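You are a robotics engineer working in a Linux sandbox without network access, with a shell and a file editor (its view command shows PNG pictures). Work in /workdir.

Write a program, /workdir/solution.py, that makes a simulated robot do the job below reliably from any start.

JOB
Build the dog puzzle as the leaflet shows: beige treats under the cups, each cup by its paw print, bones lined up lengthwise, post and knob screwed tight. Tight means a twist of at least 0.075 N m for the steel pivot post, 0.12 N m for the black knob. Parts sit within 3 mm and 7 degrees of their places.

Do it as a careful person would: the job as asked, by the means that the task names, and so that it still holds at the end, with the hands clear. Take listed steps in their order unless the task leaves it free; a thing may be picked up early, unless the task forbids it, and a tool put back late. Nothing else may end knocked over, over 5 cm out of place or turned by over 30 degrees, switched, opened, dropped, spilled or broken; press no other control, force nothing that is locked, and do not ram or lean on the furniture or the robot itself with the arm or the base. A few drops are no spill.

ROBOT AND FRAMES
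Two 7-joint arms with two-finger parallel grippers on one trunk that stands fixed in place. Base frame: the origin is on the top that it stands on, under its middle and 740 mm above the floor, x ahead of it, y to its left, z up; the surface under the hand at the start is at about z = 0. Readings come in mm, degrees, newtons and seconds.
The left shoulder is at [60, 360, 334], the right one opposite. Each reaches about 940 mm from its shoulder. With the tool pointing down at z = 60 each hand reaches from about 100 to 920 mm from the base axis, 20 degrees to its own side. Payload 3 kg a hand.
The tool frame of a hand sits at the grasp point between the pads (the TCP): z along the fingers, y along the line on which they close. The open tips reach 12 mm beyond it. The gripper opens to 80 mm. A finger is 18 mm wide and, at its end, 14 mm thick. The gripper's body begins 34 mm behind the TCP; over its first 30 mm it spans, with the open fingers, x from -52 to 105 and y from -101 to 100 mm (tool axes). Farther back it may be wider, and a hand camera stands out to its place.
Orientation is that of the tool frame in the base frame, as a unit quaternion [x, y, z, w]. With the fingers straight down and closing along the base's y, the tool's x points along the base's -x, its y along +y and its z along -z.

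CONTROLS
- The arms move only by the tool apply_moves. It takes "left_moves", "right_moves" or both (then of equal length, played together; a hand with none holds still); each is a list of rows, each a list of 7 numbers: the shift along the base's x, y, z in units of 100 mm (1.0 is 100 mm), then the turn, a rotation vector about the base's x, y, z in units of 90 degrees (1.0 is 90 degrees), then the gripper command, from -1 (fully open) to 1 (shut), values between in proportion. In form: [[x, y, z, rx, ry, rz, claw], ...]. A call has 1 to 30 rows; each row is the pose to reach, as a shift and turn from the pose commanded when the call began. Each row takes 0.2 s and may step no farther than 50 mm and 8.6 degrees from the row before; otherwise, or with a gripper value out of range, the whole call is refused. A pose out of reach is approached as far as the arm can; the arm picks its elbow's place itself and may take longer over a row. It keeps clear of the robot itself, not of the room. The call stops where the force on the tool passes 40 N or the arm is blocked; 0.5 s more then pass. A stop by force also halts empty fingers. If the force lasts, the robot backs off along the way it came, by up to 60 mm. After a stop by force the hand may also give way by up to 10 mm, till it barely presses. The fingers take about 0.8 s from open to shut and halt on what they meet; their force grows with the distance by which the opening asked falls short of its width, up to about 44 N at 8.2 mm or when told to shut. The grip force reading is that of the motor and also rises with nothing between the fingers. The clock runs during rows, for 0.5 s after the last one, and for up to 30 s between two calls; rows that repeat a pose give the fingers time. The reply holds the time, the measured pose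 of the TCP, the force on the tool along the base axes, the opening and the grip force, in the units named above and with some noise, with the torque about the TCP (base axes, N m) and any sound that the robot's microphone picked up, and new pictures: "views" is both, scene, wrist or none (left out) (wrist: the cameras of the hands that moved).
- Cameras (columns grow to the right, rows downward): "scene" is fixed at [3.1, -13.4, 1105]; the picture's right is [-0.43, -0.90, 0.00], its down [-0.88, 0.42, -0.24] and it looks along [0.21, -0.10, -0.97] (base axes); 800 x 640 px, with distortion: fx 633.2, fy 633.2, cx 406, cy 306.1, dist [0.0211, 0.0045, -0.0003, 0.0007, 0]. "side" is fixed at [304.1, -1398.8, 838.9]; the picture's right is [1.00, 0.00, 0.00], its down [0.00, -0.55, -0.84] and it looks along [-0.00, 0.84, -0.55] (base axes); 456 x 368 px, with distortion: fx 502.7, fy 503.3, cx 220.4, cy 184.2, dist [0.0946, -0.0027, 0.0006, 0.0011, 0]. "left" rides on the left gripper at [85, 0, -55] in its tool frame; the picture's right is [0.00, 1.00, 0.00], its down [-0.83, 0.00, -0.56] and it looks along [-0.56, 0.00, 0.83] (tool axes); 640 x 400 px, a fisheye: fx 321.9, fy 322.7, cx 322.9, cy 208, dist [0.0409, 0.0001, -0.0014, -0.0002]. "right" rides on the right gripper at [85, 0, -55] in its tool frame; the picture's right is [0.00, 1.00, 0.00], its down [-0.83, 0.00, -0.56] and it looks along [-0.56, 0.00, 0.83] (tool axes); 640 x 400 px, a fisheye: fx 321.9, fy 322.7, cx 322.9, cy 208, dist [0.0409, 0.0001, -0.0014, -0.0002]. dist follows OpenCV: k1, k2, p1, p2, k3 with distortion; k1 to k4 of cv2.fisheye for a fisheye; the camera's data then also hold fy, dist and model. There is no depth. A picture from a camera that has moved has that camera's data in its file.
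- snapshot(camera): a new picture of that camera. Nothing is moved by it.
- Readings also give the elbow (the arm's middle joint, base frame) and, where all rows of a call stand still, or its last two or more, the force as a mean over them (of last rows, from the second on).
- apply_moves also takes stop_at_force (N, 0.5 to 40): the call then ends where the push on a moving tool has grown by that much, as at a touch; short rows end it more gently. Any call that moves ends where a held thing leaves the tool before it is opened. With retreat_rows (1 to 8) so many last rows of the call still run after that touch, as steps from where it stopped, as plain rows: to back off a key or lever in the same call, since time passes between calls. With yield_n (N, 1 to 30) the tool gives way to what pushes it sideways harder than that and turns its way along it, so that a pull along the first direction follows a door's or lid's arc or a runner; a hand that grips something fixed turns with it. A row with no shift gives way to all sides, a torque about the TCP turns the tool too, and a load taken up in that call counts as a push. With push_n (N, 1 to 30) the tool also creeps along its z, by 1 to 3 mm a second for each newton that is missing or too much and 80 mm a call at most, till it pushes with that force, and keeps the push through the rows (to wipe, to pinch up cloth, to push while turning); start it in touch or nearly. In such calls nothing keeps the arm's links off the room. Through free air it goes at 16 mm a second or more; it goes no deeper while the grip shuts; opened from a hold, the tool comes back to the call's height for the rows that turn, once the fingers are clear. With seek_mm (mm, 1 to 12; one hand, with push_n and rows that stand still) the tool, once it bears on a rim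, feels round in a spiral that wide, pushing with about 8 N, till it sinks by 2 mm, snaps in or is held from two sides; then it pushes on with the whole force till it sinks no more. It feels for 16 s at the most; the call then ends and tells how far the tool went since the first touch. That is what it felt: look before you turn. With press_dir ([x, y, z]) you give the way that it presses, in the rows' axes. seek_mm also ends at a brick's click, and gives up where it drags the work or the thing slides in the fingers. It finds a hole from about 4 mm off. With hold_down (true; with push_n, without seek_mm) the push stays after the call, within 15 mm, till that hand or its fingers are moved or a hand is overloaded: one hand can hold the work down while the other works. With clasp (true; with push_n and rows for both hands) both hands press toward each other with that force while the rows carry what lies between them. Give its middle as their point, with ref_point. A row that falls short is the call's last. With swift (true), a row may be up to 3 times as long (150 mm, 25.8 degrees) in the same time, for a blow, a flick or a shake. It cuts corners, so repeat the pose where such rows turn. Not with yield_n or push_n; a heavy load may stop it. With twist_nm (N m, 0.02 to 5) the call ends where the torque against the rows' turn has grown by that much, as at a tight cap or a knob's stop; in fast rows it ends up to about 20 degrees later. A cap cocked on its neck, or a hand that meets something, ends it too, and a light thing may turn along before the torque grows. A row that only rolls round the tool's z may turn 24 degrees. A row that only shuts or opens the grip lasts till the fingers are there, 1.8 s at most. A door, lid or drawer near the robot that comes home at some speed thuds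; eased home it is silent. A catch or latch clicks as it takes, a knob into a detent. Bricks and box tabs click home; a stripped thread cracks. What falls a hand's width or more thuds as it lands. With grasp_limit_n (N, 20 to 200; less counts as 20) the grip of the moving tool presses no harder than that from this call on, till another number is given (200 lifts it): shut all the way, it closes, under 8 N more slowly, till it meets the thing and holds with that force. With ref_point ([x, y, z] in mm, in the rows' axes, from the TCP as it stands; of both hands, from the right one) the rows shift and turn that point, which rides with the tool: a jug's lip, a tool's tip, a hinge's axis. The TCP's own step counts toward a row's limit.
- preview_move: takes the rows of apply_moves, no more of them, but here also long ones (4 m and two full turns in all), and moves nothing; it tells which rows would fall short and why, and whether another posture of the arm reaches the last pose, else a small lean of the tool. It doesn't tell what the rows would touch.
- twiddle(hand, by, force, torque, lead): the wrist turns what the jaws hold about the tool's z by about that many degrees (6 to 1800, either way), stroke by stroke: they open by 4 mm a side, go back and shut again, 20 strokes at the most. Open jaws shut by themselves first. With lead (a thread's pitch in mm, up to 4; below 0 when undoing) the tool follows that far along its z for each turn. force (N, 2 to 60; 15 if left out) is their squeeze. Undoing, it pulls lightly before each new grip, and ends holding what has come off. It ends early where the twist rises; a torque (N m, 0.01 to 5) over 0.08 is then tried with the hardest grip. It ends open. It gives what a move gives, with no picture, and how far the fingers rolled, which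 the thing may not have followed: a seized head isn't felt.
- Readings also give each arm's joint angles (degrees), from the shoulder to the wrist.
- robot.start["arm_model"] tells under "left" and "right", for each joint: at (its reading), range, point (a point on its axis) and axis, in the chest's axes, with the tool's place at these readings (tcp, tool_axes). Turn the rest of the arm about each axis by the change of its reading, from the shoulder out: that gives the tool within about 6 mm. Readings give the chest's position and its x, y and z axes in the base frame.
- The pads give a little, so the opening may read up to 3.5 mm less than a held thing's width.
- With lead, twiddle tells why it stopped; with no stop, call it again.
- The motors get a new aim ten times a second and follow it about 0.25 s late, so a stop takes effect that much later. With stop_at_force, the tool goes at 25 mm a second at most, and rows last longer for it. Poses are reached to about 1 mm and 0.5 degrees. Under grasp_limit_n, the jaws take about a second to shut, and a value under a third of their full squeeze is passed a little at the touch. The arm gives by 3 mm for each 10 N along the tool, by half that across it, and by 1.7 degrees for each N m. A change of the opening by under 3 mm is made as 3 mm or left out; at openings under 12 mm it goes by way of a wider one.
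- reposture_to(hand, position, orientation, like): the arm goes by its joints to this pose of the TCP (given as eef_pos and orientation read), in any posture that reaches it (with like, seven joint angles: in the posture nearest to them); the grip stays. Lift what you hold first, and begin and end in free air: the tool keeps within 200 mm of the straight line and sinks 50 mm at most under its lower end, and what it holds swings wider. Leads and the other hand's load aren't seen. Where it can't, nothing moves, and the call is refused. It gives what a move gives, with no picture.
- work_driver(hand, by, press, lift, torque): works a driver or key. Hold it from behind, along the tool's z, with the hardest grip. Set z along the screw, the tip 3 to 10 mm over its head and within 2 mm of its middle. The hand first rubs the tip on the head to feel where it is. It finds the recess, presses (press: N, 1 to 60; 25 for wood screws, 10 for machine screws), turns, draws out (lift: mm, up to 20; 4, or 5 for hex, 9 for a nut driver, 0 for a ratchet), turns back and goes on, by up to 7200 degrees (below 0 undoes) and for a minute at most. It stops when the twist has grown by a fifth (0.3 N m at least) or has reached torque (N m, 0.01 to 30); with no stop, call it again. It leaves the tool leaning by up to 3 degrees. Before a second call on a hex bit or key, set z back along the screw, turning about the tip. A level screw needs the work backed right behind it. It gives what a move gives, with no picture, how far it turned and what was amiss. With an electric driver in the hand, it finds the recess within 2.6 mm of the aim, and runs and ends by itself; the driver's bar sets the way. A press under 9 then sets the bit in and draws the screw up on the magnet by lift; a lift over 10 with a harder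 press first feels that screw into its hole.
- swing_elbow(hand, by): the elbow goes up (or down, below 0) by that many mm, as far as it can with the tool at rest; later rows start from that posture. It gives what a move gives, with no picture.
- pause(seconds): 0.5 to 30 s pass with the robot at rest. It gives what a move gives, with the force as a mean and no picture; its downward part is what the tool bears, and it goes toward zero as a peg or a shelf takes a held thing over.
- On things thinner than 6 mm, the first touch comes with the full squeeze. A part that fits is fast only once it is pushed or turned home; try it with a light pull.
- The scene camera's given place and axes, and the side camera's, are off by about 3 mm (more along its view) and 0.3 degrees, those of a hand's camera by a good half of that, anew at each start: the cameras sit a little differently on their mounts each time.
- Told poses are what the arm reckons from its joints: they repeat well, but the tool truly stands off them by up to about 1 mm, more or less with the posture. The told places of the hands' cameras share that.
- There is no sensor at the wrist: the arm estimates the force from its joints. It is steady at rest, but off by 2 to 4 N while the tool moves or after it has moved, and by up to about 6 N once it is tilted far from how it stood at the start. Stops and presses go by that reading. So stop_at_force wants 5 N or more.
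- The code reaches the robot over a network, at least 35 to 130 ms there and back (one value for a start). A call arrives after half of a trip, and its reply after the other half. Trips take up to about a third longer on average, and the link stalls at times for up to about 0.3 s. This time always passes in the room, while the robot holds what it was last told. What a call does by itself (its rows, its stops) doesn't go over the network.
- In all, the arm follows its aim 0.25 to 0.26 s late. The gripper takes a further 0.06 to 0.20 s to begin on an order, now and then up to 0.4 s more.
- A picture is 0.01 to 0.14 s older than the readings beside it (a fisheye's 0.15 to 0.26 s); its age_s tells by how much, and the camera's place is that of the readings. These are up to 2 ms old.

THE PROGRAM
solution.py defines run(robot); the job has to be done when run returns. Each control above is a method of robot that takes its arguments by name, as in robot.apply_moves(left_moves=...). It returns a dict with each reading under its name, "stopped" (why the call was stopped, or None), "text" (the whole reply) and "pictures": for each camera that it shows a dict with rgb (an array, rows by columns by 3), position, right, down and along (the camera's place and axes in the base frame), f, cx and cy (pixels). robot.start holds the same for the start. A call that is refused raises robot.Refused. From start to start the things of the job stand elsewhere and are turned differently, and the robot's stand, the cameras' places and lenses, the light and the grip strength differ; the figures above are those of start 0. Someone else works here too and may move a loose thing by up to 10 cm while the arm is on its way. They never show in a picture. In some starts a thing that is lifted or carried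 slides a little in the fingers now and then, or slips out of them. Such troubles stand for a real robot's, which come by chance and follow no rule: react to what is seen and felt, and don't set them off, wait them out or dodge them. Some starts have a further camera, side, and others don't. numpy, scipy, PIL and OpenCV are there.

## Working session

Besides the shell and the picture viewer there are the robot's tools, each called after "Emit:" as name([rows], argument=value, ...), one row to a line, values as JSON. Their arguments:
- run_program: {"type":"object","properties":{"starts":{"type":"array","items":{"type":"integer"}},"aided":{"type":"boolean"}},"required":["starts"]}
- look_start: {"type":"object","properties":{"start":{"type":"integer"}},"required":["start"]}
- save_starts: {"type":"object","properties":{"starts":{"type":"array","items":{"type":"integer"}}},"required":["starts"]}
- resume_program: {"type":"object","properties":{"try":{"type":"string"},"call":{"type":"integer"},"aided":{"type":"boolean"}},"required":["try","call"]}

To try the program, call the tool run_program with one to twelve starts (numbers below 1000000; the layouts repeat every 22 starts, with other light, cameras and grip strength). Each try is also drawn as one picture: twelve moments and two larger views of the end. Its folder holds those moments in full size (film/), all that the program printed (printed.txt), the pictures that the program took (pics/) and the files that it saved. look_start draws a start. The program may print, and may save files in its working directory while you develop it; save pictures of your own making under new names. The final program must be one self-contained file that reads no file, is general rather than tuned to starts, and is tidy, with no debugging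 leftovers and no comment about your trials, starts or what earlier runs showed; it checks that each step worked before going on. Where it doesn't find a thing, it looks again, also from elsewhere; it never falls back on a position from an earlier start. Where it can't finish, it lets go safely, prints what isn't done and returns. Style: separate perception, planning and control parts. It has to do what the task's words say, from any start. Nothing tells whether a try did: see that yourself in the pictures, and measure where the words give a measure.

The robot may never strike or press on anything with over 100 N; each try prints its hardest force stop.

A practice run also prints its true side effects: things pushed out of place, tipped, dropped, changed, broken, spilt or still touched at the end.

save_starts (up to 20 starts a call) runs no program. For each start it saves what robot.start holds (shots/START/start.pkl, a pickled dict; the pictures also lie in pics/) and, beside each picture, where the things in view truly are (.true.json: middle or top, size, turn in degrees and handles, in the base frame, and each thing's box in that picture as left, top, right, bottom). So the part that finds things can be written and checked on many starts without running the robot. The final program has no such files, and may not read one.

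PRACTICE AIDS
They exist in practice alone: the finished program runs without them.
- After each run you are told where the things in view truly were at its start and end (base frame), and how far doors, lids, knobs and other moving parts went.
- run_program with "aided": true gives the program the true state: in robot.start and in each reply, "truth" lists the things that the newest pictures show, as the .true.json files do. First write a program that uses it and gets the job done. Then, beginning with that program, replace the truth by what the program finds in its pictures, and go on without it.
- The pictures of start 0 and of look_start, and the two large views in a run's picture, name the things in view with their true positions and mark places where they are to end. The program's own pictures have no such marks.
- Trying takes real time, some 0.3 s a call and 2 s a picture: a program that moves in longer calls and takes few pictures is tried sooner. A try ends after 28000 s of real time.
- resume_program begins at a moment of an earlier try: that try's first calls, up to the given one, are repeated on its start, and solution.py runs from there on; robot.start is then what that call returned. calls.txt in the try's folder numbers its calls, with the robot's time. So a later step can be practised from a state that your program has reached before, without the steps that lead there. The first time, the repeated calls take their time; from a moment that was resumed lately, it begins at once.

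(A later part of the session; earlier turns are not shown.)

```bash
cd /workdir && cat src/f_job.py
```

```text
# =============================================================================
# The job
# =============================================================================

LOWEST_OVER_POST = POST_TOP - 44        # for the finger tips, before the palm comes near the post
SURVEY_PLACES = np.array([[(400, 230, 420), (400, -230, 420)], [(530, 310, 400), (530, -300, 400)]], float)
ATTEMPTS = 6


@dataclass
class Seat:
    """A place in the puzzle.  Its heights are those of the part's foot over the table."""
    kind: Kind
    base: Kind          # the board, or the bone with the pocket
    spot: tuple         # in the base's axes
    entry: float        # where the part could first touch something
    release: float      # where it is let go
    rest: float         # where it comes to lie
    torque: float = 0.0

    def pose(self, z, base_pose):
        top = self.base.shape.height
        return upright(carry(base_pose, (*self.spot, top)) + (z - base_pose[2, 3] - top) * UP, yaw_of(base_pose))


def leaflet_steps(cups):
    """The seats in the leaflet's order."""
    def over_post(kind, rest):
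        return Seat(kind, BOARD, (0, 0), POST_TOP, max(rest, LOWEST_OVER_POST - kind.tip_height), rest)

    def pockets(bone, top):
        return [Seat(BROWN, bone, pocket, top, top + 2.3 - BROWN.tip_height, top - 16) for pocket in POCKETS]

    return [*(Seat(BEIGE, BOARD, well, BOARD_TOP, BOARD_TOP + 1.5 - BEIGE.tip_height, 14.5) for well in WELLS),
            *(Seat(cup, BOARD, well, BOARD_TOP, 23, 23) for well, cup in zip(WELLS, cups)),
            Seat(POST, BOARD, (0, 0), BOARD_TOP, 21.8, 18.1, torque=0.14),
            over_post(SPACER, 30.5),
            over_post(ORANGE, 45), *pockets(ORANGE, 65),
            over_post(TEAL, 66), *pockets(TEAL, 86),
            over_post(WHITE, 87.5),
            over_post(COLLAR, 102),
            Seat(KNOB, BOARD, (0, 0), POST_TOP, 125.5, 118.2, torque=0.2)]


@dataclass
class Load:
    """A part in a hand, with its pose in the tool's axes and the place where it can be put aside."""
    kind: Kind
    arm: Arm
    grip: Grip
    hold: np.ndarray
    aside: Station

    @property
    def part(self):
        return Part(self.kind, self.hold)

    def tool_for(self, pose):
        """The tool's pose that brings the part to this pose, with the hand headed as it is now."""
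        turn = heading(self.arm.aim) - heading(pose @ inverse(self.hold))
        return pose @ upright((0, 0, 0), 180 * np.round(turn / 180) if self.kind.shape.period else turn) @ inverse(self.hold)


class Builder:
    """Finds the parts and fits them, one after the other."""

    def __init__(self, robot):
        self.body = Body(robot)
        self.arms = self.body.arms
        self.world = self.planner = self.cups = self.load = self.setback = self.dropped = None
        self.searches = 0

    # --- Looking over the table ----------------------------------------------

    def look_from(self, places, pitch=-34):
        """Both hands' views from these places high over the table, where the cameras point straight down."""
        stopped = self.body.play({arm: arm.way([tool_pose(place, 0, pitch)]) for arm, place in zip(self.arms, places)}, True)
        if stopped:
            raise Setback(f"the arms were stopped: {stopped}")
        return [arm.last_view() for arm in self.arms]

    def survey(self, attempt):
        """Find the board, its paw prints and the loose parts."""
        self.body.play({arm: arm.way([shifted(arm.aim, (-20, 0, max(0, 420 - arm.aim[2, 3])))]) for arm in self.arms})
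        aside = lifted(circle(40 * bool(attempt), ATTEMPTS), 0)[attempt]
        views = [view for places in SURVEY_PLACES for view in self.look_from(places + aside)]
        boards = [part for view in views for part in sight(view, BOARD)]
        if not boards:
            raise Setback("the board isn't in sight")
        board = max(boards, key=lambda part: part.score).pose
        self.world = World(board, *find_surroundings(views, board))
        self.planner = Planner(self.world, self.arms)
        for arm in self.arms:
            arm.swing([arm.parked_posture], PARKED[arm.side])
        close_views = []
        for k, arm in enumerate(self.arms):
            close_views += self.calibrate_camera(arm)
            for view in views[k::2]:
                view.remount(arm.mount)
        self.cups = read_paws(close_views, self.world.board.pose)
        for view in views:
            self.world.observe(view)

    def calibrate_camera(self, arm):
        """Look at the board with the wrist at three turns; that tells how the camera truly sits."""
        shoulder = arm.kinematics.shoulder[:2]
        outward = origin(self.world.board.pose)[:2] - shoulder
        place = shoulder + unit(outward) * np.clip(length(outward), 350, 700)
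        bearing = np.degrees(np.arctan2(outward[1], outward[0])) + (45 if arm.side == "right" else -45)
        views = []
        for turn in (-110, 0, 110):
            self.travel(arm, tool_pose((*place, 230), bearing + turn))
            views.append(arm.look())
        fit = calibrate(views, self.world.board.pose)
        note("calib", arm.side, views[0].mount, fit.support, origin(fit.pose), yaw_of(fit.pose))
        if fit.support < 0.6:
            raise Setback("the board isn't where it seemed to be")
        arm.mount = views[0].mount
        self.world.move(self.world.board, fit.pose)
        return views

    def past_load(self, view):
        return view.without([carry(self.load.arm.pose, self.load.part.skin)] if self.load else [])

    def look_at(self, spot, height):
        """A view of a spot on the table in a list, which is empty if no arm can get over it."""
        for arm, stance in self.planner.lookouts(spot, height):
            self.travel(arm, stance.tool, stance.posture)
            return [self.past_load(arm.look())]
        return []

    def inspect(self, pose):
        """Yields views of a place in the puzzle: one from high over it, then a closer one."""
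        for height in (170, 110):
            yield from self.look_at(origin(pose)[:2], pose[2, 3] + height)

    def locate(self, view, base):
        """Measure the board, or a bone on it, in a close view."""
        fit = self.world.measure(view, base)
        note("base", base.kind.name, origin(fit.pose) - origin(base.pose), yaw_of(fit.pose) - yaw_of(base.pose), fit.support, fit.shown)
        if fit.support < 0.55:
            raise Displaced(f"the {base.kind.name} isn't where it was")
        self.world.move(base, fit.pose)
        return fit.pose

    def search(self, enough=lambda: False):
        """Look over the table, from where the hand is outward, and each time from slightly different places."""
        hand = origin(min((arm.pose for arm in self.arms), key=lambda pose: pose[2, 3]))[:2]
        self.searches += 1
        spots = lattice((170, 400, 600), self.world.board.pose[1, 3] + np.arange(-500, 501, 250)) + circle(50, 3)[self.searches % 3]
        for spot in [hand, *sorted(spots, key=lambda spot: length(spot - hand))]:
            for view in self.look_at(spot, 240):
                self.world.observe(view, around(frame((*spot, 0)), 300))
            note("search", spot, bool(enough()))
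            if enough():
                return

    def find(self, kind):
        """The loose parts of a kind.  If none is known, the table is searched."""
        if not self.world.best(kind):
            self.world.miss(kind)
            self.search(lambda: self.world.best(kind))
        if not self.world.best(kind):
            raise Setback(f"no {kind.name} is in sight")
        return self.world.best(kind)

    # --- Getting about -------------------------------------------------------

    def travel(self, arm, goal, posture=None, ignoring=()):
        """Bring a hand to a pose, with the other arm parked.  Where the robot declines a way, a wider one is tried."""
        for other in self.arms:
            if other is not arm and not other.parked and goal is not PARKED[arm.side]:
                self.park(other)
        posture = arm.kinematics.solve(goal[None])[0] if posture is None else posture
        load = self.load.part if self.load and self.load.arm is arm else None
        for detour in (0, 50, 110, 200):
            route = plan_route(arm, arm.joints, posture, self.planner.obstacles(*ignoring), arm.width, load, detour)
            if route is None:
                break
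            with contextlib.suppress(Declined):
                return arm.swing(route, goal)
        raise Setback(f"the {arm.side} arm has no clear way")

    def hover(self, arm, stance):
        """Bring a hand over its stance.  A stance that it can't get to isn't planned again."""
        try:
            self.travel(arm, raised(stance.tool, HOVER), stance.posture)
        except Setback as setback:
            self.planner.failed += [(arm, stance.tool)] * (not isinstance(setback, Dropped))
            raise

    def descend(self, arm, goal, via, look=False):
        """Bring a hovering hand down to a pose, where nothing should be in the way."""
        if arm.feel(via, goal, step=5, force=9, look=look):
            self.planner.failed.append((arm, goal))
            raise Setback(f"the {arm.side} hand was held up on its way down")

    def park(self, arm):
        self.travel(arm, PARKED[arm.side], arm.parked_posture)

    # --- Taking a part -------------------------------------------------------

    def approach(self, target):
        """Bring a hand over the next part to take, till a close look finds it where it was expected."""
        for _ in range(10):
            errand = self.planner.errand(self.find(target.kind), target)
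            expected, arm, pick = errand.part, errand.transfer.arm, errand.transfer.pick
            note("plan", expected.kind.name, origin(expected.pose), arm.side, errand.transfer.cost, heading(pick.tool), errand.transfer.grip, pick.posture, heading(errand.transfer.place.tool), "direct" if errand.station is target else origin(errand.station.pose))
            self.hover(arm, pick)
            arm.opening = Station(expected.kind, expected.pose).opening(errand.transfer.grip)
            view = arm.look()
            part = self.world.look_for(view, expected)
            if part is None or part.kind is not expected.kind:
                continue
            grasp = self.regrasp(pick.tool, expected.pose, part)
            note("seen", origin(part.pose), part.score, apart(part.pose, expected.pose), part is expected)
            shift, turn = map(length, motion(grasp, pick.tool))
            if shift > 10 or turn > 25 or self.planner.obstacles(part).room([grasp], arm.opening, station=part)[0] < 2:
                continue
            if arm.can_reach(grasp):
                errand.part, pick.tool = part, grasp
                return errand, view
            self.planner.failed.append((arm, grasp))
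        raise Setback(f"the {target.kind.name} doesn't stay put")

    @staticmethod
    def regrasp(grasp, old_pose, part):
        """The same grasp on the part where it is now."""
        period, turn = part.kind.shape.period, yaw_of(old_pose) - yaw_of(part.pose)
        return part.pose @ upright((0, 0, 0), period * np.round(turn / period) if period else turn) @ inverse(old_pose) @ grasp

    def take(self, errand, view):
        """Grip the part under the hand and lift it."""
        part, arm, grip, grasp = errand.part, errand.transfer.arm, errand.transfer.grip, errand.transfer.pick.tool
        kind, shape = part.kind, POST_SHAFT if part.kind is POST else part.kind.shape
        self.descend(arm, grasp, shifted(grasp, (kind.shape.height - kind.tip_height + 20) * part.pose[:3, 2]), look=True)
        close = arm.last_view().without([other.skin for other in self.world.parts() if apart(other.pose, part.pose) > 15])
        pose = align([view, close], shape, part.pose, [3] * 6 if part.askew else (3, 3, 0.7, 0, 0, 3 if shape.period else 0)).pose
        last = check_fit([close], shape, pose)
        note("bottom", origin(pose), last.support, last.shown, carry(inverse(arm.pose), origin(pose)))
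        if last.support < (0.2 if kind.standing else 0.35) and last.shown > 0.3:
            self.planner.failed.append((arm, grasp))
            raise Setback(f"the {kind.name} isn't between the fingers")
        hold = grip.settled(kind, inverse(arm.pose) @ pose)
        arm.grasp(grip.width, kind.brittle)
        note("grip", arm.width, arm.reading("finger_force"))
        if not arm.holds(grip.width - 5, grip.width + (4 if grip.wall else 2)):
            self.planner.failed.append((arm, grasp))
            raise Setback(f"the fingers missed the {kind.name}")
        self.world.take(part)
        out = self.planner.way_out(part)
        aside = errand.station if errand.staging else Station(kind, shifted(part.pose, out), 5.0)
        self.load = Load(kind, arm, grip.closed, hold, aside)
        if out.any():
            arm.feel(raised(arm.aim, 2), shifted(arm.aim, out + 2 * UP), step=4, force=12)
        arm.go(raised(arm.aim, 30), step=10)
        view = arm.go(raised(arm.aim, HOVER - 30), step=25, look=bool(shape.period))
        if view:
            self.check_load(view)

    def drag(self, errand):
        """Press the shut fingers on the part under them, and draw it to its station."""
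        part, arm, tool = errand.part, errand.transfer.arm, errand.transfer.pick.tool
        self.descend(arm, raised(tool, 3), raised(tool, 20))
        self.planner.failed.append((arm, tool))
        if arm.feel(raised(arm.aim, -8 - 0.3 * part.kind.shape.height), force=9):
            pressing = raised(arm.aim, -2)
            arm.feel(pressing, shifted(pressing, origin(errand.station.pose) - origin(part.pose)), step=4, force=18)
            note("drag", origin(arm.pose) - origin(pressing), pressing[2, 3] - tool[2, 3], arm.reading("wrist_force"))
            part.pose = shifted(part.pose, (origin(arm.pose) - origin(pressing)) * (1, 1, 0))
        self.world.look_for(arm.go(raised(arm.aim, HOVER), step=15, look=True), part)

    def check_load(self, view):
        """See whether the load is still between the fingers, and how it is held now."""
        load = self.load
        arm, kind = load.arm, load.kind
        if not arm.holds(0.7 * load.grip.width - 5):
            raise Dropped(f"the {kind.name} is no longer between the fingers")
        fit = measure_held(view, kind, arm.pose, load.hold)
        note("held", *motion(np.eye(4), inverse(arm.pose @ load.hold) @ fit.pose), fit.support, fit.shown, arm.width)
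        if fit.support > 0.4:
            load.hold = inverse(arm.pose) @ fit.pose

    # --- Setting a part down -------------------------------------------------

    def bring(self, station, stance=None):
        """Carry the load over a station and see how it is held now.  Returns the view from there."""
        arm, grip = self.load.arm, self.load.grip
        self.hover(arm, stance or self.planner.stance([arm], station, grip, self.load.part)[1])
        view = arm.look()
        self.check_load(view)
        return self.past_load(view)

    def reach_for(self, pose):
        """The tool's pose that brings the load to this pose, if the hand can get there from where it hovers."""
        arm, kind, tool = self.load.arm, self.load.kind, self.load.tool_for(pose)
        if length(motion(arm.aim, tool)[1]) > 8 + 10 * bool(kind.shape.period):
            raise Setback(f"the {kind.name} hangs askew")
        if not arm.can_reach(tool):
            self.planner.failed.append((arm, tool))
            raise Setback(f"the place for the {kind.name} is out of reach from here")
        return tool

    def lower(self, bottom, depth, by_touch):
        """Lower the hand to a pose.  Over the last part of that way, the depth, its load may be caught; it then feels for the way in."""
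        arm, leeway = self.load.arm, np.clip(depth / 2, 3.5, 8)
        self.descend(arm, raised(bottom, depth + 9), raised(bottom, depth + 22))
        for attempt in range(5):
            arm.feel(raised(arm.aim, bottom[2, 3] - arm.pose[2, 3] - 3 * by_touch))
            left = arm.pose[2, 3] - bottom[2, 3]
            note("lower", bool(self.body.readings["stopped"]), left, origin(arm.pose) - origin(bottom), arm.reading("wrist_force"))
            if left < leeway or not depth:
                return
            if attempt and arm.seek(4, 8):
                leeway = 11
            note("seek", origin(arm.pose) - origin(bottom))
        raise Setback(f"the {self.load.kind.name} doesn't go in")

    def let_go(self, arm):
        """Open the fingers, lift the hand clear and look."""
        self.load = None
        arm.set_fingers(arm.width + 11)
        arm.go(raised(arm.aim, 30), step=12)
        return arm.go(raised(arm.aim, HOVER - 30), step=25, look=True)

    def put_aside(self):
        """Stand the load on the table, or the post in its block."""
        load, (station, stance) = self.load, self.planner.resting_place(self.load)
        arm, pose = load.arm, station.pose
        self.bring(station, stance)
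        if load.kind is POST:
            self.lower(load.tool_for(pose), BLOCK.shape.height - POST_IN_BLOCK, True)
        else:
            skin = carry(arm.aim, load.part.skin)
            self.lower(shifted(arm.aim, origin(pose) - skin.min(0) - np.ptp(skin, axis=0) * (0.5, 0.5, 0)), 0, True)
        part = Part(station.kind, pose)
        self.world.put_back(part)
        self.world.look_for(self.let_go(arm), part)

    def rake(self, errand):
        """Put the cup in the hand over a treat, and slide both out into the open."""
        arm, expected = self.load.arm, errand.quarry
        views = self.look_at(origin(expected.pose)[:2], 190) if self.load.grip.pitch < 0 else []      # leaning back, the cup hides it
        self.world.forget(expected)
        try:
            views.append(self.bring(errand.station, errand.transfer.place))
        finally:
            self.world.put_back(expected)
        treat = self.world.look_for(views[0], expected)
        if treat in (None, expected) or apart(treat.pose, expected.pose) > 9:
            return
        path = [shifted(pose, self.planner.nook(treat) - self.planner.nook(expected)) for pose in errand.path]
        first, above, *tools = np.array(path) @ inverse(path[0]) @ self.reach_for(path[0])
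        note("rake", origin(treat.pose), treat.score, origin(first), origin(tools[-1]), tilt_of(path[0]))
        if not all(arm.can_reach(tool) for tool in tools):
            self.planner.failed.append((arm, first))
            raise Setback(f"the cup can't get over the {treat.kind.name} from here")
        self.descend(arm, above, first)
        arm.feel(tools[0])
        if arm.pose[2, 3] - tools[0][2, 3] > 5:
            raise Setback(f"the cup doesn't go over the {treat.kind.name}")
        arm.feel(*tools[1:], step=4, force=12)
        end = origin(arm.pose @ self.load.hold)
        treat.pose = upright((end - 8 * unit(end - origin(path[-2]))) * (1, 1, 0))
        self.world.look_for(self.past_load(arm.go(raised(arm.aim, HOVER), step=15, look=True)), treat)

    def screw(self, seat):
        """Screw the part that stands started in its thread down tight, with an upright hand.  Returns that hand's arm."""
        kind, board, arm = seat.kind, self.world.board, self.load and self.load.arm
        station, grip = Station(kind, seat.pose(seat.release, board.pose)), Grip(kind.grip_width, 0)
        if not arm or arm.aim[2, 3] - station.tools(grip)[0, 2, 3] > 9 or abs(pitch_of(arm.aim)) > 4 or screwing_cost(arm.joints) > 12:
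            if arm:
                self.let_go(arm)
            arm, stance = self.planner.stance(self.arms, station, grip, extra=lambda stance: screwing_cost(stance.posture))
            self.hover(arm, stance)
            arm.opening = station.opening(grip)
            self.locate(arm.look(), board)
            tool = tool_pose((*origin(board.pose)[:2], stance.tool[2, 3]), heading(stance.tool))
            self.descend(arm, tool, raised(tool, kind.shape.height - kind.tip_height + 20))
        else:
            self.load = None
            arm.set_fingers(kind.grip_width + 8)
            arm.go(tool_pose((*origin(board.pose)[:2], arm.aim[2, 3]), heading(arm.aim)), step=5)
        to_go = 360 * (seat.release - seat.rest) / THREAD_PITCH
        for _ in range(10):
            tight, turned = arm.twiddle(720, seat.torque)
            note("twiddle", tight, turned, self.body.readings["stopped"], origin(arm.pose), heading(arm.pose), arm.joints)
            to_go -= turned
            if tight and (to_go < 90 or turned < 30):       # an early stop counts only if it stays put
                return arm
        raise Setback(f"the {kind.name} doesn't come tight")

    def turn_bone(self, bone, turn):
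        """Take a bone on the post by one end, and turn it.  Returns the arm, which still holds it."""
        station, grip = Station(bone.kind, bone.pose), Grip(LOBE_WIDTH, 12, -LOBE)
        arm, stance = self.planner.stance(self.arms, station, grip)
        self.hover(arm, stance)
        arm.opening = station.opening(grip)
        self.descend(arm, stance.tool, raised(stance.tool, 35))
        arm.grasp(grip.width, False)
        hold = inverse(bone.pose) @ stance.tool
        arm.feel(*(bone.pose @ upright((0, 0, 0), share * turn) @ hold for share in np.linspace(0, 1, 9)[1:]), force=15)
        return arm

    def seated(self, seat, part, view):
        """Whether a view shows a part in its seat."""
        pose = seat.pose(seat.rest, self.locate(view, self.world.built(seat.base)))
        fit = measure_seated(view, seat.kind, pose)
        note("rest", seat.kind.name, origin(fit.pose) - origin(pose), yaw_of(fit.pose) - yaw_of(pose), fit.support, fit.shown)
        if fit.support < 0.3 or apart(fit.pose, pose) > 5:
            return False
        self.world.move(part, fit.pose)
        return True

    # --- The leaflet's steps -------------------------------------------------

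    def target(self, seat):
        return Station(seat.kind, seat.pose(seat.release, self.world.built(seat.base).pose), 4.0)

    def fetch(self, seat):
        """Get a part for a seat into a hand that can bring it there."""
        for _ in range(6):
            if self.load:
                self.put_aside()
            errand, view = self.approach(self.target(seat))
            if errand.dragging:
                self.drag(errand)
                continue
            self.take(errand, view)
            if errand.quarry:
                self.rake(errand)
            elif not errand.staging:
                return
        raise Setback(f"the {seat.kind.name} can't be brought to its place")

    def fallen_in(self, seat):
        """Whether the part has slipped from the fingers near its seat, and has fallen into it."""
        pose = seat.pose(seat.release if seat.torque else seat.rest, self.world.built(seat.base).pose)
        near = self.dropped and self.dropped.kind is seat.kind and apart(self.dropped.pose, pose) < 130
        there = near and any(lies_at(view, seat.kind, pose) for view in self.inspect(pose))
        self.dropped = None
        return there

    def put_in(self, seat, regrip):
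        """Bring a part into its seat.  Returns the arm that still holds it, or None if it has fallen in."""
        kind = seat.kind
        if self.fallen_in(seat):
            return None
        if regrip or not self.load or self.load.kind is not kind:
            self.fetch(seat)
        target = self.target(seat)
        pose = seat.pose(seat.release, self.locate(self.bring(target), self.world.built(seat.base)))
        if apart(pose, target.pose) > 7:
            raise Setback(f"the place for the {kind.name} has moved")
        bottom = self.reach_for(pose)
        by_touch = seat.release <= seat.rest or seat.torque > 0
        if not by_touch:        # the finger tips must stop short of what is under them, however deep the part hangs
            bottom[2, 3] = seat.release + kind.tip_height + tip_drop(pitch_of(bottom))
        self.lower(bottom, seat.entry - seat.release, by_touch)
        return self.load.arm

    def recover(self, setback):
        """After a setback, lift the working hand clear and see how things lie now."""
        for arm in self.arms:
            if self.world and not arm.parked:
                if not self.load:
                    arm.set_fingers(min(max(arm.width + 10, arm.opening), FULL_OPENING))
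                rises = np.linspace(np.clip(200 - arm.aim[2, 3], 0, 120), 0, 7)
                rise = next((rise for rise in rises if arm.leeway_at(raised(arm.aim, rise)) > 2), 0)
                self.body.play({arm: arm.way([raised(arm.aim, rise)], 20)})
                self.world.observe(self.past_load(arm.look()), around(arm.pose, 250))
        if isinstance(setback, Displaced):
            for view in self.look_at(origin(self.world.board.pose)[:2], 320):
                self.world.observe(view, around(self.world.board.pose, 350))
        if isinstance(setback, Unreachable):
            self.planner.failed.clear()
            self.world.doubt(self.world.loose)
            self.search()

    @contextlib.contextmanager
    def watching(self):
        """Report a setback, and note whether it has cost the load."""
        try:
            yield
        except Setback as setback:
            print(setback)
            self.setback = setback
            if isinstance(setback, Dropped) and self.load:
                self.world.miss(self.load.aside.kind)
                self.load, self.dropped = None, Part(self.load.aside.kind, self.load.arm.pose)

    def persist(self, step):
        """Do a step, which is told the number of the attempt, and try it again after a setback."""
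        for attempt in range(ATTEMPTS):
            with self.watching():
                return step(attempt)
            with self.watching():
                self.recover(self.setback)
        raise Setback("too many setbacks")

    def confirm(self, seat, part, arm):
        """Let a part go and tell whether it lies in its seat.  If a doubt is left, it is looked at from above."""
        with contextlib.suppress(Setback):
            if arm and self.seated(seat, part, self.let_go(arm)):
                return True
        return self.persist(lambda attempt: any(self.seated(seat, part, view) for view in self.inspect(part.pose)))

    def line_up(self, seat, bone):
        """See to it that a bone on the post lies along the board."""
        for _ in range(3):
            turn = wrapped(yaw_of(self.world.board.pose) - yaw_of(bone.pose), 180)
            if abs(turn) < 4:
                return
            self.confirm(seat, bone, self.persist(lambda attempt: self.turn_bone(bone, turn)))
        raise Setback(f"the {bone.kind.name} doesn't stay in line")

    def fit(self, seat):
        """Do one step of the leaflet, and do it again if the part isn't in its seat afterwards."""
        for _ in range(3):
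            arm = self.persist(lambda attempt: self.put_in(seat, attempt % 3 == 2))
            part = Part(seat.kind, seat.pose(seat.rest, self.world.built(seat.base).pose))
            self.world.fit(part)
            if seat.torque:
                arm = self.persist(lambda attempt: self.screw(seat))
            if self.confirm(seat, part, arm):
                return self.line_up(seat, part) if seat.kind.shape.period else None
            print(f"the {seat.kind.name} isn't in its seat")
            self.world.fitted.remove(part)
            self.world.miss(seat.kind)
        raise Setback(f"the {seat.kind.name} doesn't stay in its seat")

    def withdraw(self):
        """Put down what is held, if need be on whatever is under it, and bring both hands clear."""
        with contextlib.suppress(Setback):
            self.persist(lambda attempt: self.load and self.put_aside())
        with contextlib.suppress(Setback):
            if self.load:
                arm = self.load.arm
                arm.feel(raised(arm.aim, -arm.aim[2, 3]))
                self.let_go(arm)
        for arm in sorted(self.arms, key=lambda arm: arm.parked):
            with contextlib.suppress(Setback):
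                self.persist(lambda attempt: self.world and self.park(arm))

    def build(self):
        seats = leaflet_steps(CUPS)
        try:
            self.persist(self.survey)
            seats = leaflet_steps(self.cups)
            while seats:
                self.fit(seats[0])
                seats.pop(0)
        except Setback:
            print("Not done:", ", ".join(seat.kind.name for seat in seats))
        self.withdraw()


def run(robot):
    Builder(robot).build()
```

```bash
cd /workdir && cat mk.sh final.sh dev/t_wedge.py; ls dev; cat src/e_control.py
```

```text
#!/bin/sh
# ./mk.sh [TRY STEP [LAST_STEP]]  (resume from a checkpoint)
cd /workdir && cat src/a_parts.py src/b_see.py src/c_kin.py src/d_plan.py src/e_control.py src/f_job.py > tmp/core.py && cat tmp/core.py dev/harness.py > solution.py
if [ -n "$1" ]; then echo "RESUME = ('$1', $2, ${3:-99})" >> solution.py; grep "STEP $2 " runs/$1/log.txt; else echo "RESUME = None" >> solution.py; fi
python3 -c "import solution" && wc -l tmp/core.py
#!/bin/sh
# builds the tidy solution.py: the sources without their note(...) lines, and no harness
cd /workdir && cat src/a_parts.py src/b_see.py src/c_kin.py src/d_plan.py src/e_control.py src/f_job.py | grep -v '^ *note(' > solution.py
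python3 dev/lint.py solution.py && wc -l solution.py && md5sum solution.py
"""can a collar or spacer between the right base and the board be taken once the cups are in?"""
import sys; sys.path.insert(0,'dev')
import os; os.environ['OMP_NUM_THREADS']=os.environ['OPENBLAS_NUM_THREADS']='1'
from t_plan import *
import multiprocessing as mp
B=make(0); W=B.world; pl=B.planner
def one(a):
    bx,bearing,step=a; out=[]; W.board.pose=upright((bx,-222,0),-88); seats=leaflet_steps(CUPS); W.fitted=[]; W.post_in_block=False
    for seat in seats[:step]: W.fitted.append(Part(seat.kind,seat.pose(seat.rest,W.built(seat.base).pose)))
    seat=seats[step]; tg=Station(seat.kind,seat.pose(seat.release,W.board.pose),4.0)
    for dist in (160,148,138,128,118):
        part=Part(seat.kind,upright((60+dist*np.cos(np.radians(bearing)),-360+dist*np.sin(np.radians(bearing)),0))); W.loose=[part]
        gap=-BARE_BOARD.depth(carry(inverse(W.board.pose),origin(part.pose))[None])[0]-seat.kind.shape.radius
        if gap<12: out.append(f'{dist}:x'); continue
        e=pl.direct(part,tg,np.inf) or pl.staged(part,tg,np.inf) or pl.dragged(part,tg,np.inf)
        out.append(f'{dist}(gap {gap:.0f}):'+('NONE' if not e else ('drag' if e.dragging else 'stage' if e.staging else 'ok')+f'{e.transfer.arm.side[0]}{e.transfer.grip.pitch}'))
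        if not e and 'NONE' in ''.join(out[:-1]): break
    print(seat.kind.name,bx,bearing,*out,flush=True)
with mp.Pool(2) as P: P.map(one,[(bx,b,17) for bx in (315,280) for b in (-25,0,25,50,75)]+[(300,b,9) for b in (0,50)],1)
acc.py
base.py
bias.py
brief.sh
calls.py
cam.py
cast.py
colours.py
drift.py
dump.py
e1.py
e10.py
e11.py
e12.py
e13.py
e2.py
e3.py
e4.py
e5.py
e6.py
e7.py
e8.py
e9.py
ed.py
endpos.py
endpos2.py
endpos3.py
events.py
harness.py
jolt.py
jolt2.py
lc2.py
lint.py
localcast.py
meas.py
off.py
off2.py
pics.py
plot.py
refus.py
replay.py
sc.sh
scen_drag.py
scen_drop.py
scen_end.py
scen_fall.py
scen_look.py
scen_own.py
scen_tight.py
scen_topple.py
scen_topple2.py
scen_wall.py
scen_wall2.py
sheet.py
short.sh
show.py
slips.py
sum.py
t_board.py
t_close.py
t_drop.py
t_drop2.py
t_fall.py
t_flank.py
t_lies.py
t_lobe.py
t_look.py
t_moved.py
t_nook.py
t_nook2.py
t_nook3.py
t_plan.py
t_see.py
t_shift.py
t_trace.py
t_trace2.py
t_wall.py
t_wedge.py
tints.py
v_see.py
why.py
x_close.py
# =============================================================================
# Control
# =============================================================================


class Setback(Exception):
    """A step didn't work; it may be tried again."""


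class Declined(Setback):
    """The robot refused a call; nothing has moved."""


class Dropped(Setback):
    """The part left the fingers."""


class Displaced(Setback):
    """The puzzle isn't where it was."""


class Unreachable(Setback):
    """No way is found to take a part."""


def slipped(stopped):
    return "left the tool" in (stopped or "")


class Body:
    """The robot as a whole: its last readings, its two arms, and the calls that move them."""

    def __init__(self, robot):
        self.robot, self.readings = robot, robot.start
        self.arms = [Arm(self, side) for side in ("left", "right")]

    def call(self, control, **arguments):
        try:
            self.readings = getattr(self.robot, control)(**arguments)
        except self.robot.Refused as refusal:
            raise Declined(f"{control} was refused: {refusal}") from refusal
        return self.readings

    def play(self, ways, look=False, **guards):
        """Run the arms through these poses, a row to each.  Returns why that was stopped, or None."""
        count = max(map(len, ways.values()))
        ways = {arm: way + way[-1:] * (count - len(way) + 2 * look) for arm, way in ways.items()}
        while True:
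            size = min(arm.rows_in_reach(way) for arm, way in ways.items())
            final = size == len(next(iter(ways.values())))
            moves = {arm.side + "_moves": arm.rows(way[:size]) for arm, way in ways.items()}
            stopped = self.call("apply_moves", **moves, **guards, views="wrist" if look and final else "none")["stopped"]
            short = [arm for arm, way in ways.items() if not arm.arrived(way[size - 1], stopped or "push_n" in guards)]
            if slipped(stopped):
                raise Dropped("the part slipped out of the fingers")
            if short and not stopped and "push_n" not in guards:
                stopped = "the arm fell short"
            if stopped or final:
                return stopped
            ways = {arm: way[size:] for arm, way in ways.items()}

    def view(self, picture, mount=NO_MOUNT_ERROR, cast=None, riding=None):
        """A picture as a view, with the robot itself ruled out."""
        view = View(picture, mount, cast)
        view.cover_balls(*stand_balls([arm.kinematics.shoulder for arm in self.arms]))
        view.cover(POLE_BRACKET)
        for arm in self.arms:
            view.cover(BASE_PLATE + arm.kinematics.shoulder * (1, 1, 0))
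            (middles,), radii = arm.kinematics.balls(arm.joints)
            links = Kinematics.UPPER_ARM if arm is riding else slice(None)
            view.cover_balls(middles[links], radii[links])
            boxes = hand_boxes(arm.width)
            slices = [np.array([(-23, y, -50), (23, y + 34, -36)]) for y in np.arange(-102, 102, 34)]
            boxes = [*boxes[:2], *(boxes[:2] * (1, -1, 1)), *(slices if arm is riding else boxes[2:])]
            for box in boxes:
                view.cover(carry(arm.pose, corners(box)))
        return view


class Arm:
    """One arm with its hand and its camera."""

    def __init__(self, body, side):
        self.body, self.side = body, side
        self.kinematics = Kinematics(body.readings, side)
        self.parked_posture = self.kinematics.solve(PARKED[side][None])[0]
        self.aim = self.pose
        self.opening = FULL_OPENING
        self.mount, self.cast = NO_MOUNT_ERROR, None

    def reading(self, name):
        return self.body.readings[f"{self.side}_{name}"]

    @property
    def pose(self):
        return frame(self.reading("eef_pos"), Rotation.from_quat(self.reading("orientation")).as_rotvec(degrees=True))

    @property
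    def joints(self):
        return np.array(self.reading("joint angles"), float)

    @property
    def width(self):
        return self.reading("gripper_width")

    @property
    def parked(self):
        return length(origin(self.aim) - origin(PARKED[self.side])) < 30

    def rows(self, way):
        claw = 1 - 2 * self.opening / FULL_OPENING
        return [np.r_[shift / 100, turn / 90, claw].tolist() for shift, turn in (motion(self.aim, pose) for pose in way)]

    def rows_in_reach(self, way):
        """How many of these poses fit into one call."""
        turns = [length(motion(self.aim, pose)[1]) for pose in way[:30]]
        return next((k for k, turn in enumerate(turns) if turn > 165), len(turns))

    def arrived(self, aim, interrupted):
        """Keep track of the commanded pose, which the rows count from, and tell whether the tool got there."""
        there = max(map(length, motion(aim, self.pose))) < 4
        self.aim = between(aim, self.pose, 0.4) if there and not interrupted else self.pose
        return there

    def way(self, poses, step=45.0):
        """The rows for a path, which rests for one row at each sharp corner."""
        way, before = [], self.aim
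        for pose, after in zip(poses, [*poses[1:], poses[-1]]):
            way += stepped(before, [pose], step, 8.0)
            come, go = origin(pose) - origin(before), origin(after) - origin(pose)
            if min(length(come), length(go)) > 3 and unit(come) @ unit(go) < 0.5:
                way.append(pose)
            before = pose
        return way

    def go(self, *poses, step=45.0, look=False):
        """Move through free air; with look, return the view from there."""
        stopped = self.body.play({self: self.way(poses, step)}, look)
        if stopped:
            raise Setback(f"the {self.side} arm was stopped: {stopped}")
        return self.last_view() if look else None

    def feel(self, *poses, step=2.5, force=6.0, look=False):
        """Move slowly and stop at a touch.  Returns whether the tool was held up."""
        return bool(self.body.play({self: self.way(poses, step)}, look, stop_at_force=force))

    def seek(self, reach, force):
        """Press down and feel round for a hole.  Returns whether one was found."""
        return bool(self.body.play({self: [self.aim] * 3}, push_n=force, seek_mm=reach, press_dir=[0, 0, -1]))

    def set_fingers(self, opening, **guards):
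        """Open or shut the fingers.  A jolt halts them on their way, so they are told once more after one."""
        self.opening = opening
        for _ in range(2):
            if not self.body.play({self: [self.aim] * 2}, **guards):
                return

    def grasp(self, width, gently):
        """Shut the fingers on a thing of this width.  Gently, they stop a little under that width and press with about 9 N."""
        self.set_fingers(width - 3.5 if gently else 0, grasp_limit_n=20 if gently else 200)

    def holds(self, least, most=FULL_OPENING):
        """Whether the fingers press on something of a width in this range."""
        return least < self.width < most and self.reading("finger_force") > 2

    def last_view(self):
        view = self.body.view(self.body.readings["pictures"][self.side], self.mount, self.cast, self)
        self.cast = view.cast = view.find_cast() if self.cast is None else self.cast
        return view

    def look(self):
        self.body.play({self: [self.aim]}, look=True)
        return self.last_view()

    def leeway_at(self, pose):
        """The room left to the joints if the tool went straight to this pose."""
        return self.kinematics.leeway(self.kinematics.follow(self.joints[None], pose[None]), pose[None])[0]

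    def can_reach(self, *poses):
        """Whether the robot's own preview finds the way through these poses in reach."""
        return "fall short" not in self.body.robot.preview_move(**{self.side + "_moves": self.rows(poses)})["text"]

    def swing(self, route, goal):
        """Move by the joints through these postures; the last one stands for the goal."""
        legs = [leg for start, end in zip([self.joints, *route], route) for leg in gentle_legs(self.kinematics, start, end)]
        for posture, pose in zip(legs, [*self.kinematics.chain(np.array(legs))[0][:-1], goal]):
            try:
                stopped = self.body.call("reposture_to", hand=self.side, position=origin(pose).tolist(), like=posture.tolist(),
                                         orientation=Rotation.from_matrix(pose[:3, :3]).as_quat().tolist())["stopped"]
            except Declined:
                self.steer(posture, pose)
                continue
            if not self.arrived(pose, stopped) or stopped:
                raise (Dropped if slipped(stopped) else Setback)(f"the {self.side} arm was stopped: {stopped}")

    def steer(self, posture, goal):
        """Lead the tool by rows along the track of a move of the joints, if the elbow will then go the same way."""
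        track = [*self.kinematics.chain(np.linspace(self.joints, posture, 7)[1:-1])[0], goal]
        joints = self.joints[None]
        for tool in track:
            joints = self.kinematics.follow(joints, tool[None])
        note("steer", posture - self.joints, joints[0] - posture)
        if abs(joints - posture).max() > 12 or not self.can_reach(*track):
            raise Declined(f"the {self.side} arm can't take that posture")
        self.go(*track, step=25)
        note("steered", self.joints - posture)

    def twiddle(self, by, torque):
        """Screw what is between the fingers downward.  Returns whether it came tight, and how far the fingers turned."""
        reply = self.body.call("twiddle", hand=self.side, by=by, force=20, torque=torque, lead=THREAD_PITCH)
        self.aim, self.opening = self.pose, self.width
        return "rose to the torque" in (reply["stopped"] or "") + reply["text"], reply["fingers rolled"]
```

```bash
cd /workdir && cat src/a_parts.py
```

```text
"""Build the dog puzzle of the leaflet with a two-armed robot.

The file has five parts: geometry and the catalogue of parts, perception,
planning, control, and the job itself.  Lengths are in mm, angles in degrees,
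and a pose is a 4 x 4 matrix in the robot's base frame.
"""
import contextlib
import copy
import itertools
from dataclasses import dataclass, field, replace

import cv2
import numpy as np
from scipy.spatial.transform import Rotation

# =============================================================================
# Geometry and the catalogue of parts
# =============================================================================

UP = np.array([0.0, 0.0, 1.0])


def frame(place=(0, 0, 0), turn=(0, 0, 0)):
    """The pose with this origin and this rotation vector."""
    pose = np.eye(4)
    pose[:3, :3] = Rotation.from_rotvec(np.asarray(turn, float), degrees=True).as_matrix()
    pose[:3, 3] = place
    return pose


def upright(place, yaw=0.0):
    return frame(place, (0, 0, yaw))


def shifted(pose, by):
    """The pose moved along the base's axes."""
    return frame(by) @ pose


def carry(pose, points):
    """Points given in the axes of a pose, in the axes that the pose is given in."""
    return np.asarray(points, float) @ pose[:3, :3].T + pose[:3, 3]


def raised(pose, by):
    return shifted(pose, by * UP)


def inverse(pose):
    return np.linalg.inv(pose)


def origin(pose):
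    return pose[..., :3, 3]


def yaw_of(pose):
    return np.degrees(np.arctan2(pose[1, 0], pose[0, 0]))


def motion(pose, other):
    """The shift and the rotation vector, in the base's axes, that lead from one pose to the other."""
    return origin(other) - origin(pose), Rotation.from_matrix(other[:3, :3] @ pose[:3, :3].T).as_rotvec(degrees=True)


def between(pose, other, share):
    shift, turn = motion(pose, other)
    return frame(origin(pose) + share * shift, share * turn) @ frame(-origin(pose)) @ pose


def stepped(start, poses, step, turn):
    """The way from the start through the poses, in steps of at most this many mm and degrees."""
    way = []
    for pose in poses:
        shift, twist = motion(start, pose)
        count = int(np.ceil(max(length(shift) / step, length(twist) / turn, 0.1)))
        way += [between(start, pose, (k + 1) / count) for k in range(count)]
        start = pose
    return way


def wrapped(angle, period=360.0):
    return (angle + period / 2) % period - period / 2


def length(vectors):
    return np.linalg.norm(vectors, axis=-1)


def unit(vectors):
    return vectors / (length(vectors)[..., None] + 1e-12)


def apart(pose, other):
    """The level distance between two poses."""
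    return length(origin(pose)[..., :2] - origin(other)[..., :2])


def lattice(*axes):
    """All combinations of the values on these axes, one to a row."""
    return np.stack(np.meshgrid(*axes, indexing="ij"), -1).reshape(-1, len(axes)).astype(float)


def oval(middle, half_x, half_y, count):
    angle = np.linspace(0, 2 * np.pi, count, endpoint=False)
    return np.add(middle, np.stack([half_x * np.cos(angle), half_y * np.sin(angle)], 1))


def circle(radius, count=32, middle=(0, 0)):
    return oval(middle, radius, radius, count)


def evened(loop, spacing):
    """A closed outline, evenly sampled."""
    loop = np.vstack([loop, loop[:1]])
    run = np.r_[0, np.cumsum(length(np.diff(loop, axis=0)))]
    at = np.linspace(0, run[-1], int(run[-1] / spacing), endpoint=False)
    return np.stack([np.interp(at, run, loop[:, 0]), np.interp(at, run, loop[:, 1])], 1)


def mirrored(quarter):
    """The closed outline of which this is the quarter from +x round to +y."""
    half = np.vstack([quarter, np.multiply(quarter, (-1, 1))[::-1]])
    return np.vstack([half, -half])


def lifted(loop, z):
    return np.c_[loop, np.full(len(loop), float(z))]


def traced(loop, z):
    """The points of a level loop, with its direction at each of them."""
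    return np.c_[lifted(loop, z), lifted(unit(np.roll(loop, -1, 0) - np.roll(loop, 1, 0)), 0)]


def placed_lines(pose, lines):
    return np.c_[carry(pose, lines[:, :3]), lines[:, 3:] @ pose[:3, :3].T]


class Shape:
    """A solid that stands on its origin.  It knows its outline from above and its visible edges."""

    def __init__(self, outline, height, holes, period):
        self.outline, self.height, self.period = outline, height, period
        self.radius = length(outline).max()
        self.box = np.array([(*outline.min(0), 0), (*outline.max(0), height)])
        step = max(3.0, self.radius / 9)
        axis = np.arange(-np.ceil(self.radius / step), np.ceil(self.radius / step) + 1) * step
        cells = lattice(axis, axis)
        depth = self.depth(cells)
        for middle, radius in holes:
            depth = np.minimum(depth, length(cells - middle) - radius)
        outward = traced(outline, 0)[:, [4, 3]] * (1, -1)
        self.face = cells[depth > 1]
        self.halo = np.vstack([outline + gap * outward for gap in (4, 7)])[::1 + len(outline) // 50]

    def depth(self, points):
        """How far inside the outline these points lie; below 0 outside."""
        loop = self.outline.astype(np.float32)
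        return np.array([cv2.pointPolygonTest(loop, (float(x), float(y)), True) for x, y in points[:, :2]])


class Turned(Shape):
    """A solid of revolution: (radius, z) from its foot up, the bore in its top and the socket in its foot."""

    def __init__(self, profile, bore=0.0, socket=0.0):
        self.profile = np.array(profile, float)
        radii, heights = self.profile.T
        super().__init__(circle(radii.max()), heights[-1], [((0, 0), bore)] if bore else [], 0)
        self.bore, self.socket, self.level = bore, socket, heights[radii == radii.max()].mean()
        self.rims = np.vstack([traced(circle(r, 40), z) for r, z in self.profile]
                              + [traced(circle(r, 24), z) for r, z in ((bore, self.height), (socket, 0)) if r])
        levels = np.union1d(heights, np.arange(0, self.height, 8.0))
        self.skin = np.vstack([lifted(circle(self.radius_at(z), 16), z) for z in levels])
        self.rings = np.array([lifted(circle(r, 24), z) for r, z in self.profile])

    def radius_at(self, z):
        return np.interp(z, self.profile[:, 1], self.profile[:, 0], left=0, right=0)

    def edges(self, eye):
        """Points and directions of the rims and flanks that show from this place."""
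        lines = [self.rims]
        bearing, distance = np.arctan2(eye[1], eye[0]), length(eye[:2]) + 1e-6
        for (r0, z0), (r1, z1) in zip(self.profile[:-1], self.profile[1:]):
            graze = (r0 + (r1 - r0) / (z1 - z0) * (eye[2] - z0)) / distance
            if abs(graze) < 1:
                count = max(2, int((z1 - z0) / 3))
                share = (np.arange(count)[:, None] + 0.5) / count
                for angle in (bearing - np.arccos(graze), bearing + np.arccos(graze)):
                    low, high = (np.array([r * np.cos(angle), r * np.sin(angle), z]) for r, z in ((r0, z0), (r1, z1)))
                    lines.append(np.c_[low + share * (high - low), np.tile(unit(high - low), (count, 1))])
        lines = np.vstack(lines)
        sight = lines[:, None, :3] + unit(eye - lines[:, :3])[:, None] * np.arange(0.5, 50, 0.8)[:, None]
        return lines[~(length(sight[..., :2]) < self.radius_at(sight[..., 2]) - 0.15).any(1)]


class Toppled(Shape):
    """A solid of revolution that has tipped over toward -x, and how far up its axis the fingers take it."""

    def __init__(self, solid, tilt, held_at):
        tipped = frame(turn=(0, -tilt, 0))
        low, high = (extreme(carry(tipped, solid.skin), 0) for extreme in (np.min, np.max))
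        self.solid, self.tilt, self.held_at = solid, tilt, held_at
        self.inner = shifted(tipped, (-(low[0] + high[0]) / 2, 0, -low[2]))
        self.skin, self.rings = carry(self.inner, solid.skin), carry(self.inner, solid.rings)
        self.level, self.handle, self.bore = (high[2] - low[2]) / 2, carry(self.inner, held_at * UP)[0], solid.socket
        outline = evened(cv2.convexHull(np.float32(self.skin[:, :2]))[:, 0], 3.0)
        super().__init__(outline, high[2] - low[2], [], 360 if tilt < 180 else 0)

    def edges(self, eye):
        return placed_lines(self.inner, self.solid.edges(carry(inverse(self.inner), eye)))


class Slab(Shape):
    """A flat part: a quarter of its outline, its thickness, and the holes and prints on its top."""

    def __init__(self, quarter, height, holes=(), prints=(), period=180):
        super().__init__(evened(mirrored(quarter), max(3.0, np.max(quarter) / 24)), height, holes, period)
        self.level = height
        self.foot = traced(self.outline, 0)
        self.rings = np.array([lifted(self.outline, z) for z in (0, height)])
        loops = [self.outline, *(circle(radius, 32, middle) for middle, radius in holes), *prints]
        self.top = np.vstack([traced(loop, height) for loop in loops])
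        cells = lattice(*(np.arange(-size // 10, size // 10 + 1) * 10 for size in self.outline.max(0)))
        self.skin = np.vstack([lifted(self.outline[::2], z) for z in (0, height / 2)]
                              + [lifted(self.outline, height), lifted(cells[self.depth(cells) > 3], height)])

    def edges(self, eye):
        outward = self.foot[:, [4, 3]] * (1, -1)
        facing = (unit(eye - self.foot[:, :3])[:, :2] * outward).sum(1) > 0.2
        return np.vstack([self.top, self.foot[facing][::3]])


@dataclass(frozen=True)
class Tint:
    """The ranges of a surface's hue, saturation and brightness; the last is counted from the table's."""
    hue: tuple                  # None for a shade of grey
    saturation: tuple
    light: tuple = (-3, 3)
    pale: bool = False          # whether sunlight bleaches it to white


@dataclass(frozen=True, eq=False)
class Kind:
    """A sort of part: its looks, how many there are, and how it is held."""
    name: str
    shape: Shape
    tint: Tint
    count: int = 1
    grip_width: float = 0.0     # between the pads
    tip_height: float = 0.0     # of the finger tips over the part's foot
    brittle: bool = False       # whether a full grip breaks it
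    standing: "Kind" = None     # what a toppled part is when it has been stood up

    def toppled(self, tilt, held_at):
        return replace(self, shape=Toppled(self.shape, tilt, held_at), tip_height=2.0, standing=self)


BOARD_TOP = 30.0
WELLS = lattice((-122, 122), (-42, 42))
PAWS = lattice((-78, 78), (-58, 58))
PAW_PAD = np.array([0, -5.2])
PAW_TOES = ((-10.2, 2.2), (-3.8, 7.5), (3.8, 7.5), (10.2, 2.2))
PAW_PRINTS = ([oval(paw + PAW_PAD, 6.9, 5.7, 16) for paw in PAWS]
              + [oval(paw + toe, 2.6, 3.6, 8) for paw in PAWS for toe in PAW_TOES])
POCKETS = np.array([(-51.0, 0.0), (51.0, 0.0)])

BOARD_QUARTER = [(162, 0), *(circle(14, 24, (148, 68))[:7]), (0, 82)]
BOARD_HOLES = [((0, 0), 4.0), *((well, 25.5) for well in WELLS)]
BONE_QUARTER = [(72.5, 0), (75, 12), (75.5, 19), (74, 23), (70, 26), (62, 28.5), (52, 29), (20, 17), (0, 17)]
BONE_BORE = ((0, 0), 6.5)
LOBE, LOBE_WIDTH = 57.0, 55.0       # where a bone is widest
WALL_WIDTHS = {0: 11.0, 42: 19.0, -42: 19.0, 90: 16.0, -90: 16.0}       # of a pocket's wall, by the bearing from its middle
WALL_INSIDE, WALL_TIP_HEIGHT = 13.2, 9.0

BARE_BOARD = Slab(BOARD_QUARTER, BOARD_TOP, BOARD_HOLES)
PRINTED_BOARD = Slab(BOARD_QUARTER, BOARD_TOP, BOARD_HOLES, PAW_PRINTS)
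TREAT = Turned([(10.9, 0), (12.4, 1.7), (12.4, 12.3), (10.2, 14.5)])
CUP = Turned([(25, 0), (25, 15.8), (22, 24.2), (11, 31.7), (11, 48), (8, 51.3)])
TREAT_BONE = Slab(BONE_QUARTER, 20, [BONE_BORE, *((pocket, 16.0) for pocket in POCKETS)])

WOOD = Tint((57, 77), (0.15, 0.8), (-0.7, 3), True)
BOARD = Kind("board", BARE_BOARD, WOOD)
BLOCK = Kind("post's block", Slab([(25, 0), (25, 25), (0, 25)], 34.5, period=90), WOOD)
POST = Kind("post", Turned([(4, 0), (4, 11.9), (6, 13.6), (6, 98.2), (4, 99.8), (4, 108.3)]), WOOD, 1, 12, 67)
BEIGE = Kind("beige treat", TREAT, Tint((62, 83), (0.25, 0.9), (-0.45, 3), True), 4, 25, 4, brittle=True)
BROWN = Kind("brown treat", TREAT, Tint((34, 57), (0.25, 0.75), (-1.9, 0.4)), 4, 25, 4, brittle=True)
CUPS = (Kind("red cup", CUP, Tint((23, 41), (0.64, 2.5)), 1, 22, 33),
        Kind("yellow cup", CUP, Tint((73, 90), (0.64, 2.5)), 1, 22, 33),
        Kind("green cup", CUP, Tint((120, 160), (0.28, 1.5)), 1, 22, 33),
        Kind("blue cup", CUP, Tint((232, 256), (0.52, 2.0)), 1, 22, 33))
SPACER = Kind("spacer", Turned([(16, 0), (16, 14)], 6.3, 6.3), Tint(None, (-1, 0.18), (-0.6, 3), True), 1, 32, 3)
COLLAR = Kind("collar", Turned([(12, 0), (12, 14)], 6.3, 6.3), Tint((62, 92), (0.33, 1.6), (-2.2, 2)), 1, 24, 3)
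KNOB = Kind("knob", Turned([(16.6, 0), (16.6, 21.3), (11.7, 29)], 0, 4.5), Tint(None, (-1, 0.2), (-2.5, 0.1)), 1, 33, 4)
ORANGE = Kind("orange bone", TREAT_BONE, Tint((50, 78), (0.5, 1.6), (-0.7, 3), True), 1, 34, 5)
TEAL = Kind("teal bone", TREAT_BONE, Tint((195, 220), (0.2, 1.5), (-0.7, 3)), 1, 34, 8)
WHITE = Kind("white bone", Slab(BONE_QUARTER, 14, [BONE_BORE]), Tint(None, (-1, 0.25), (0.3, 3), True), 1, 34, 3)
LOOSE_KINDS = (ORANGE, TEAL, WHITE, BLOCK, *CUPS, BEIGE, BROWN, SPACER, COLLAR, KNOB)
TOPPLED = {**{cup: [cup.toppled(115, 41)] for cup in CUPS},
           **{kind: [kind.toppled(90, 7)] for kind in (BEIGE, BROWN, SPACER, COLLAR)},
           KNOB: [KNOB.toppled(tilt, 12) for tilt in (90, 127, 180)]}

POST_SHAFT = Turned([(6, 28.3), *POST.shape.profile[3:]])       # what shows of it above its block
TREAT_TOP = Turned(TREAT.profile[-2:])                          # what shows of it in its seat
POST_IN_BLOCK = 6.2     # the height of its lower end
POST_TOP = 126.5        # when it is screwed in
THREAD_PITCH = 1.25


@dataclass(eq=False)
class Part:
    """One part, where it was last seen, and how convincingly."""
    kind: Kind
    pose: np.ndarray
    score: float = 1.0

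    @property
    def skin(self):
        return carry(self.pose, self.kind.shape.skin)

    @property
    def askew(self):
        return self.pose[2, 2] < 0.9999
```

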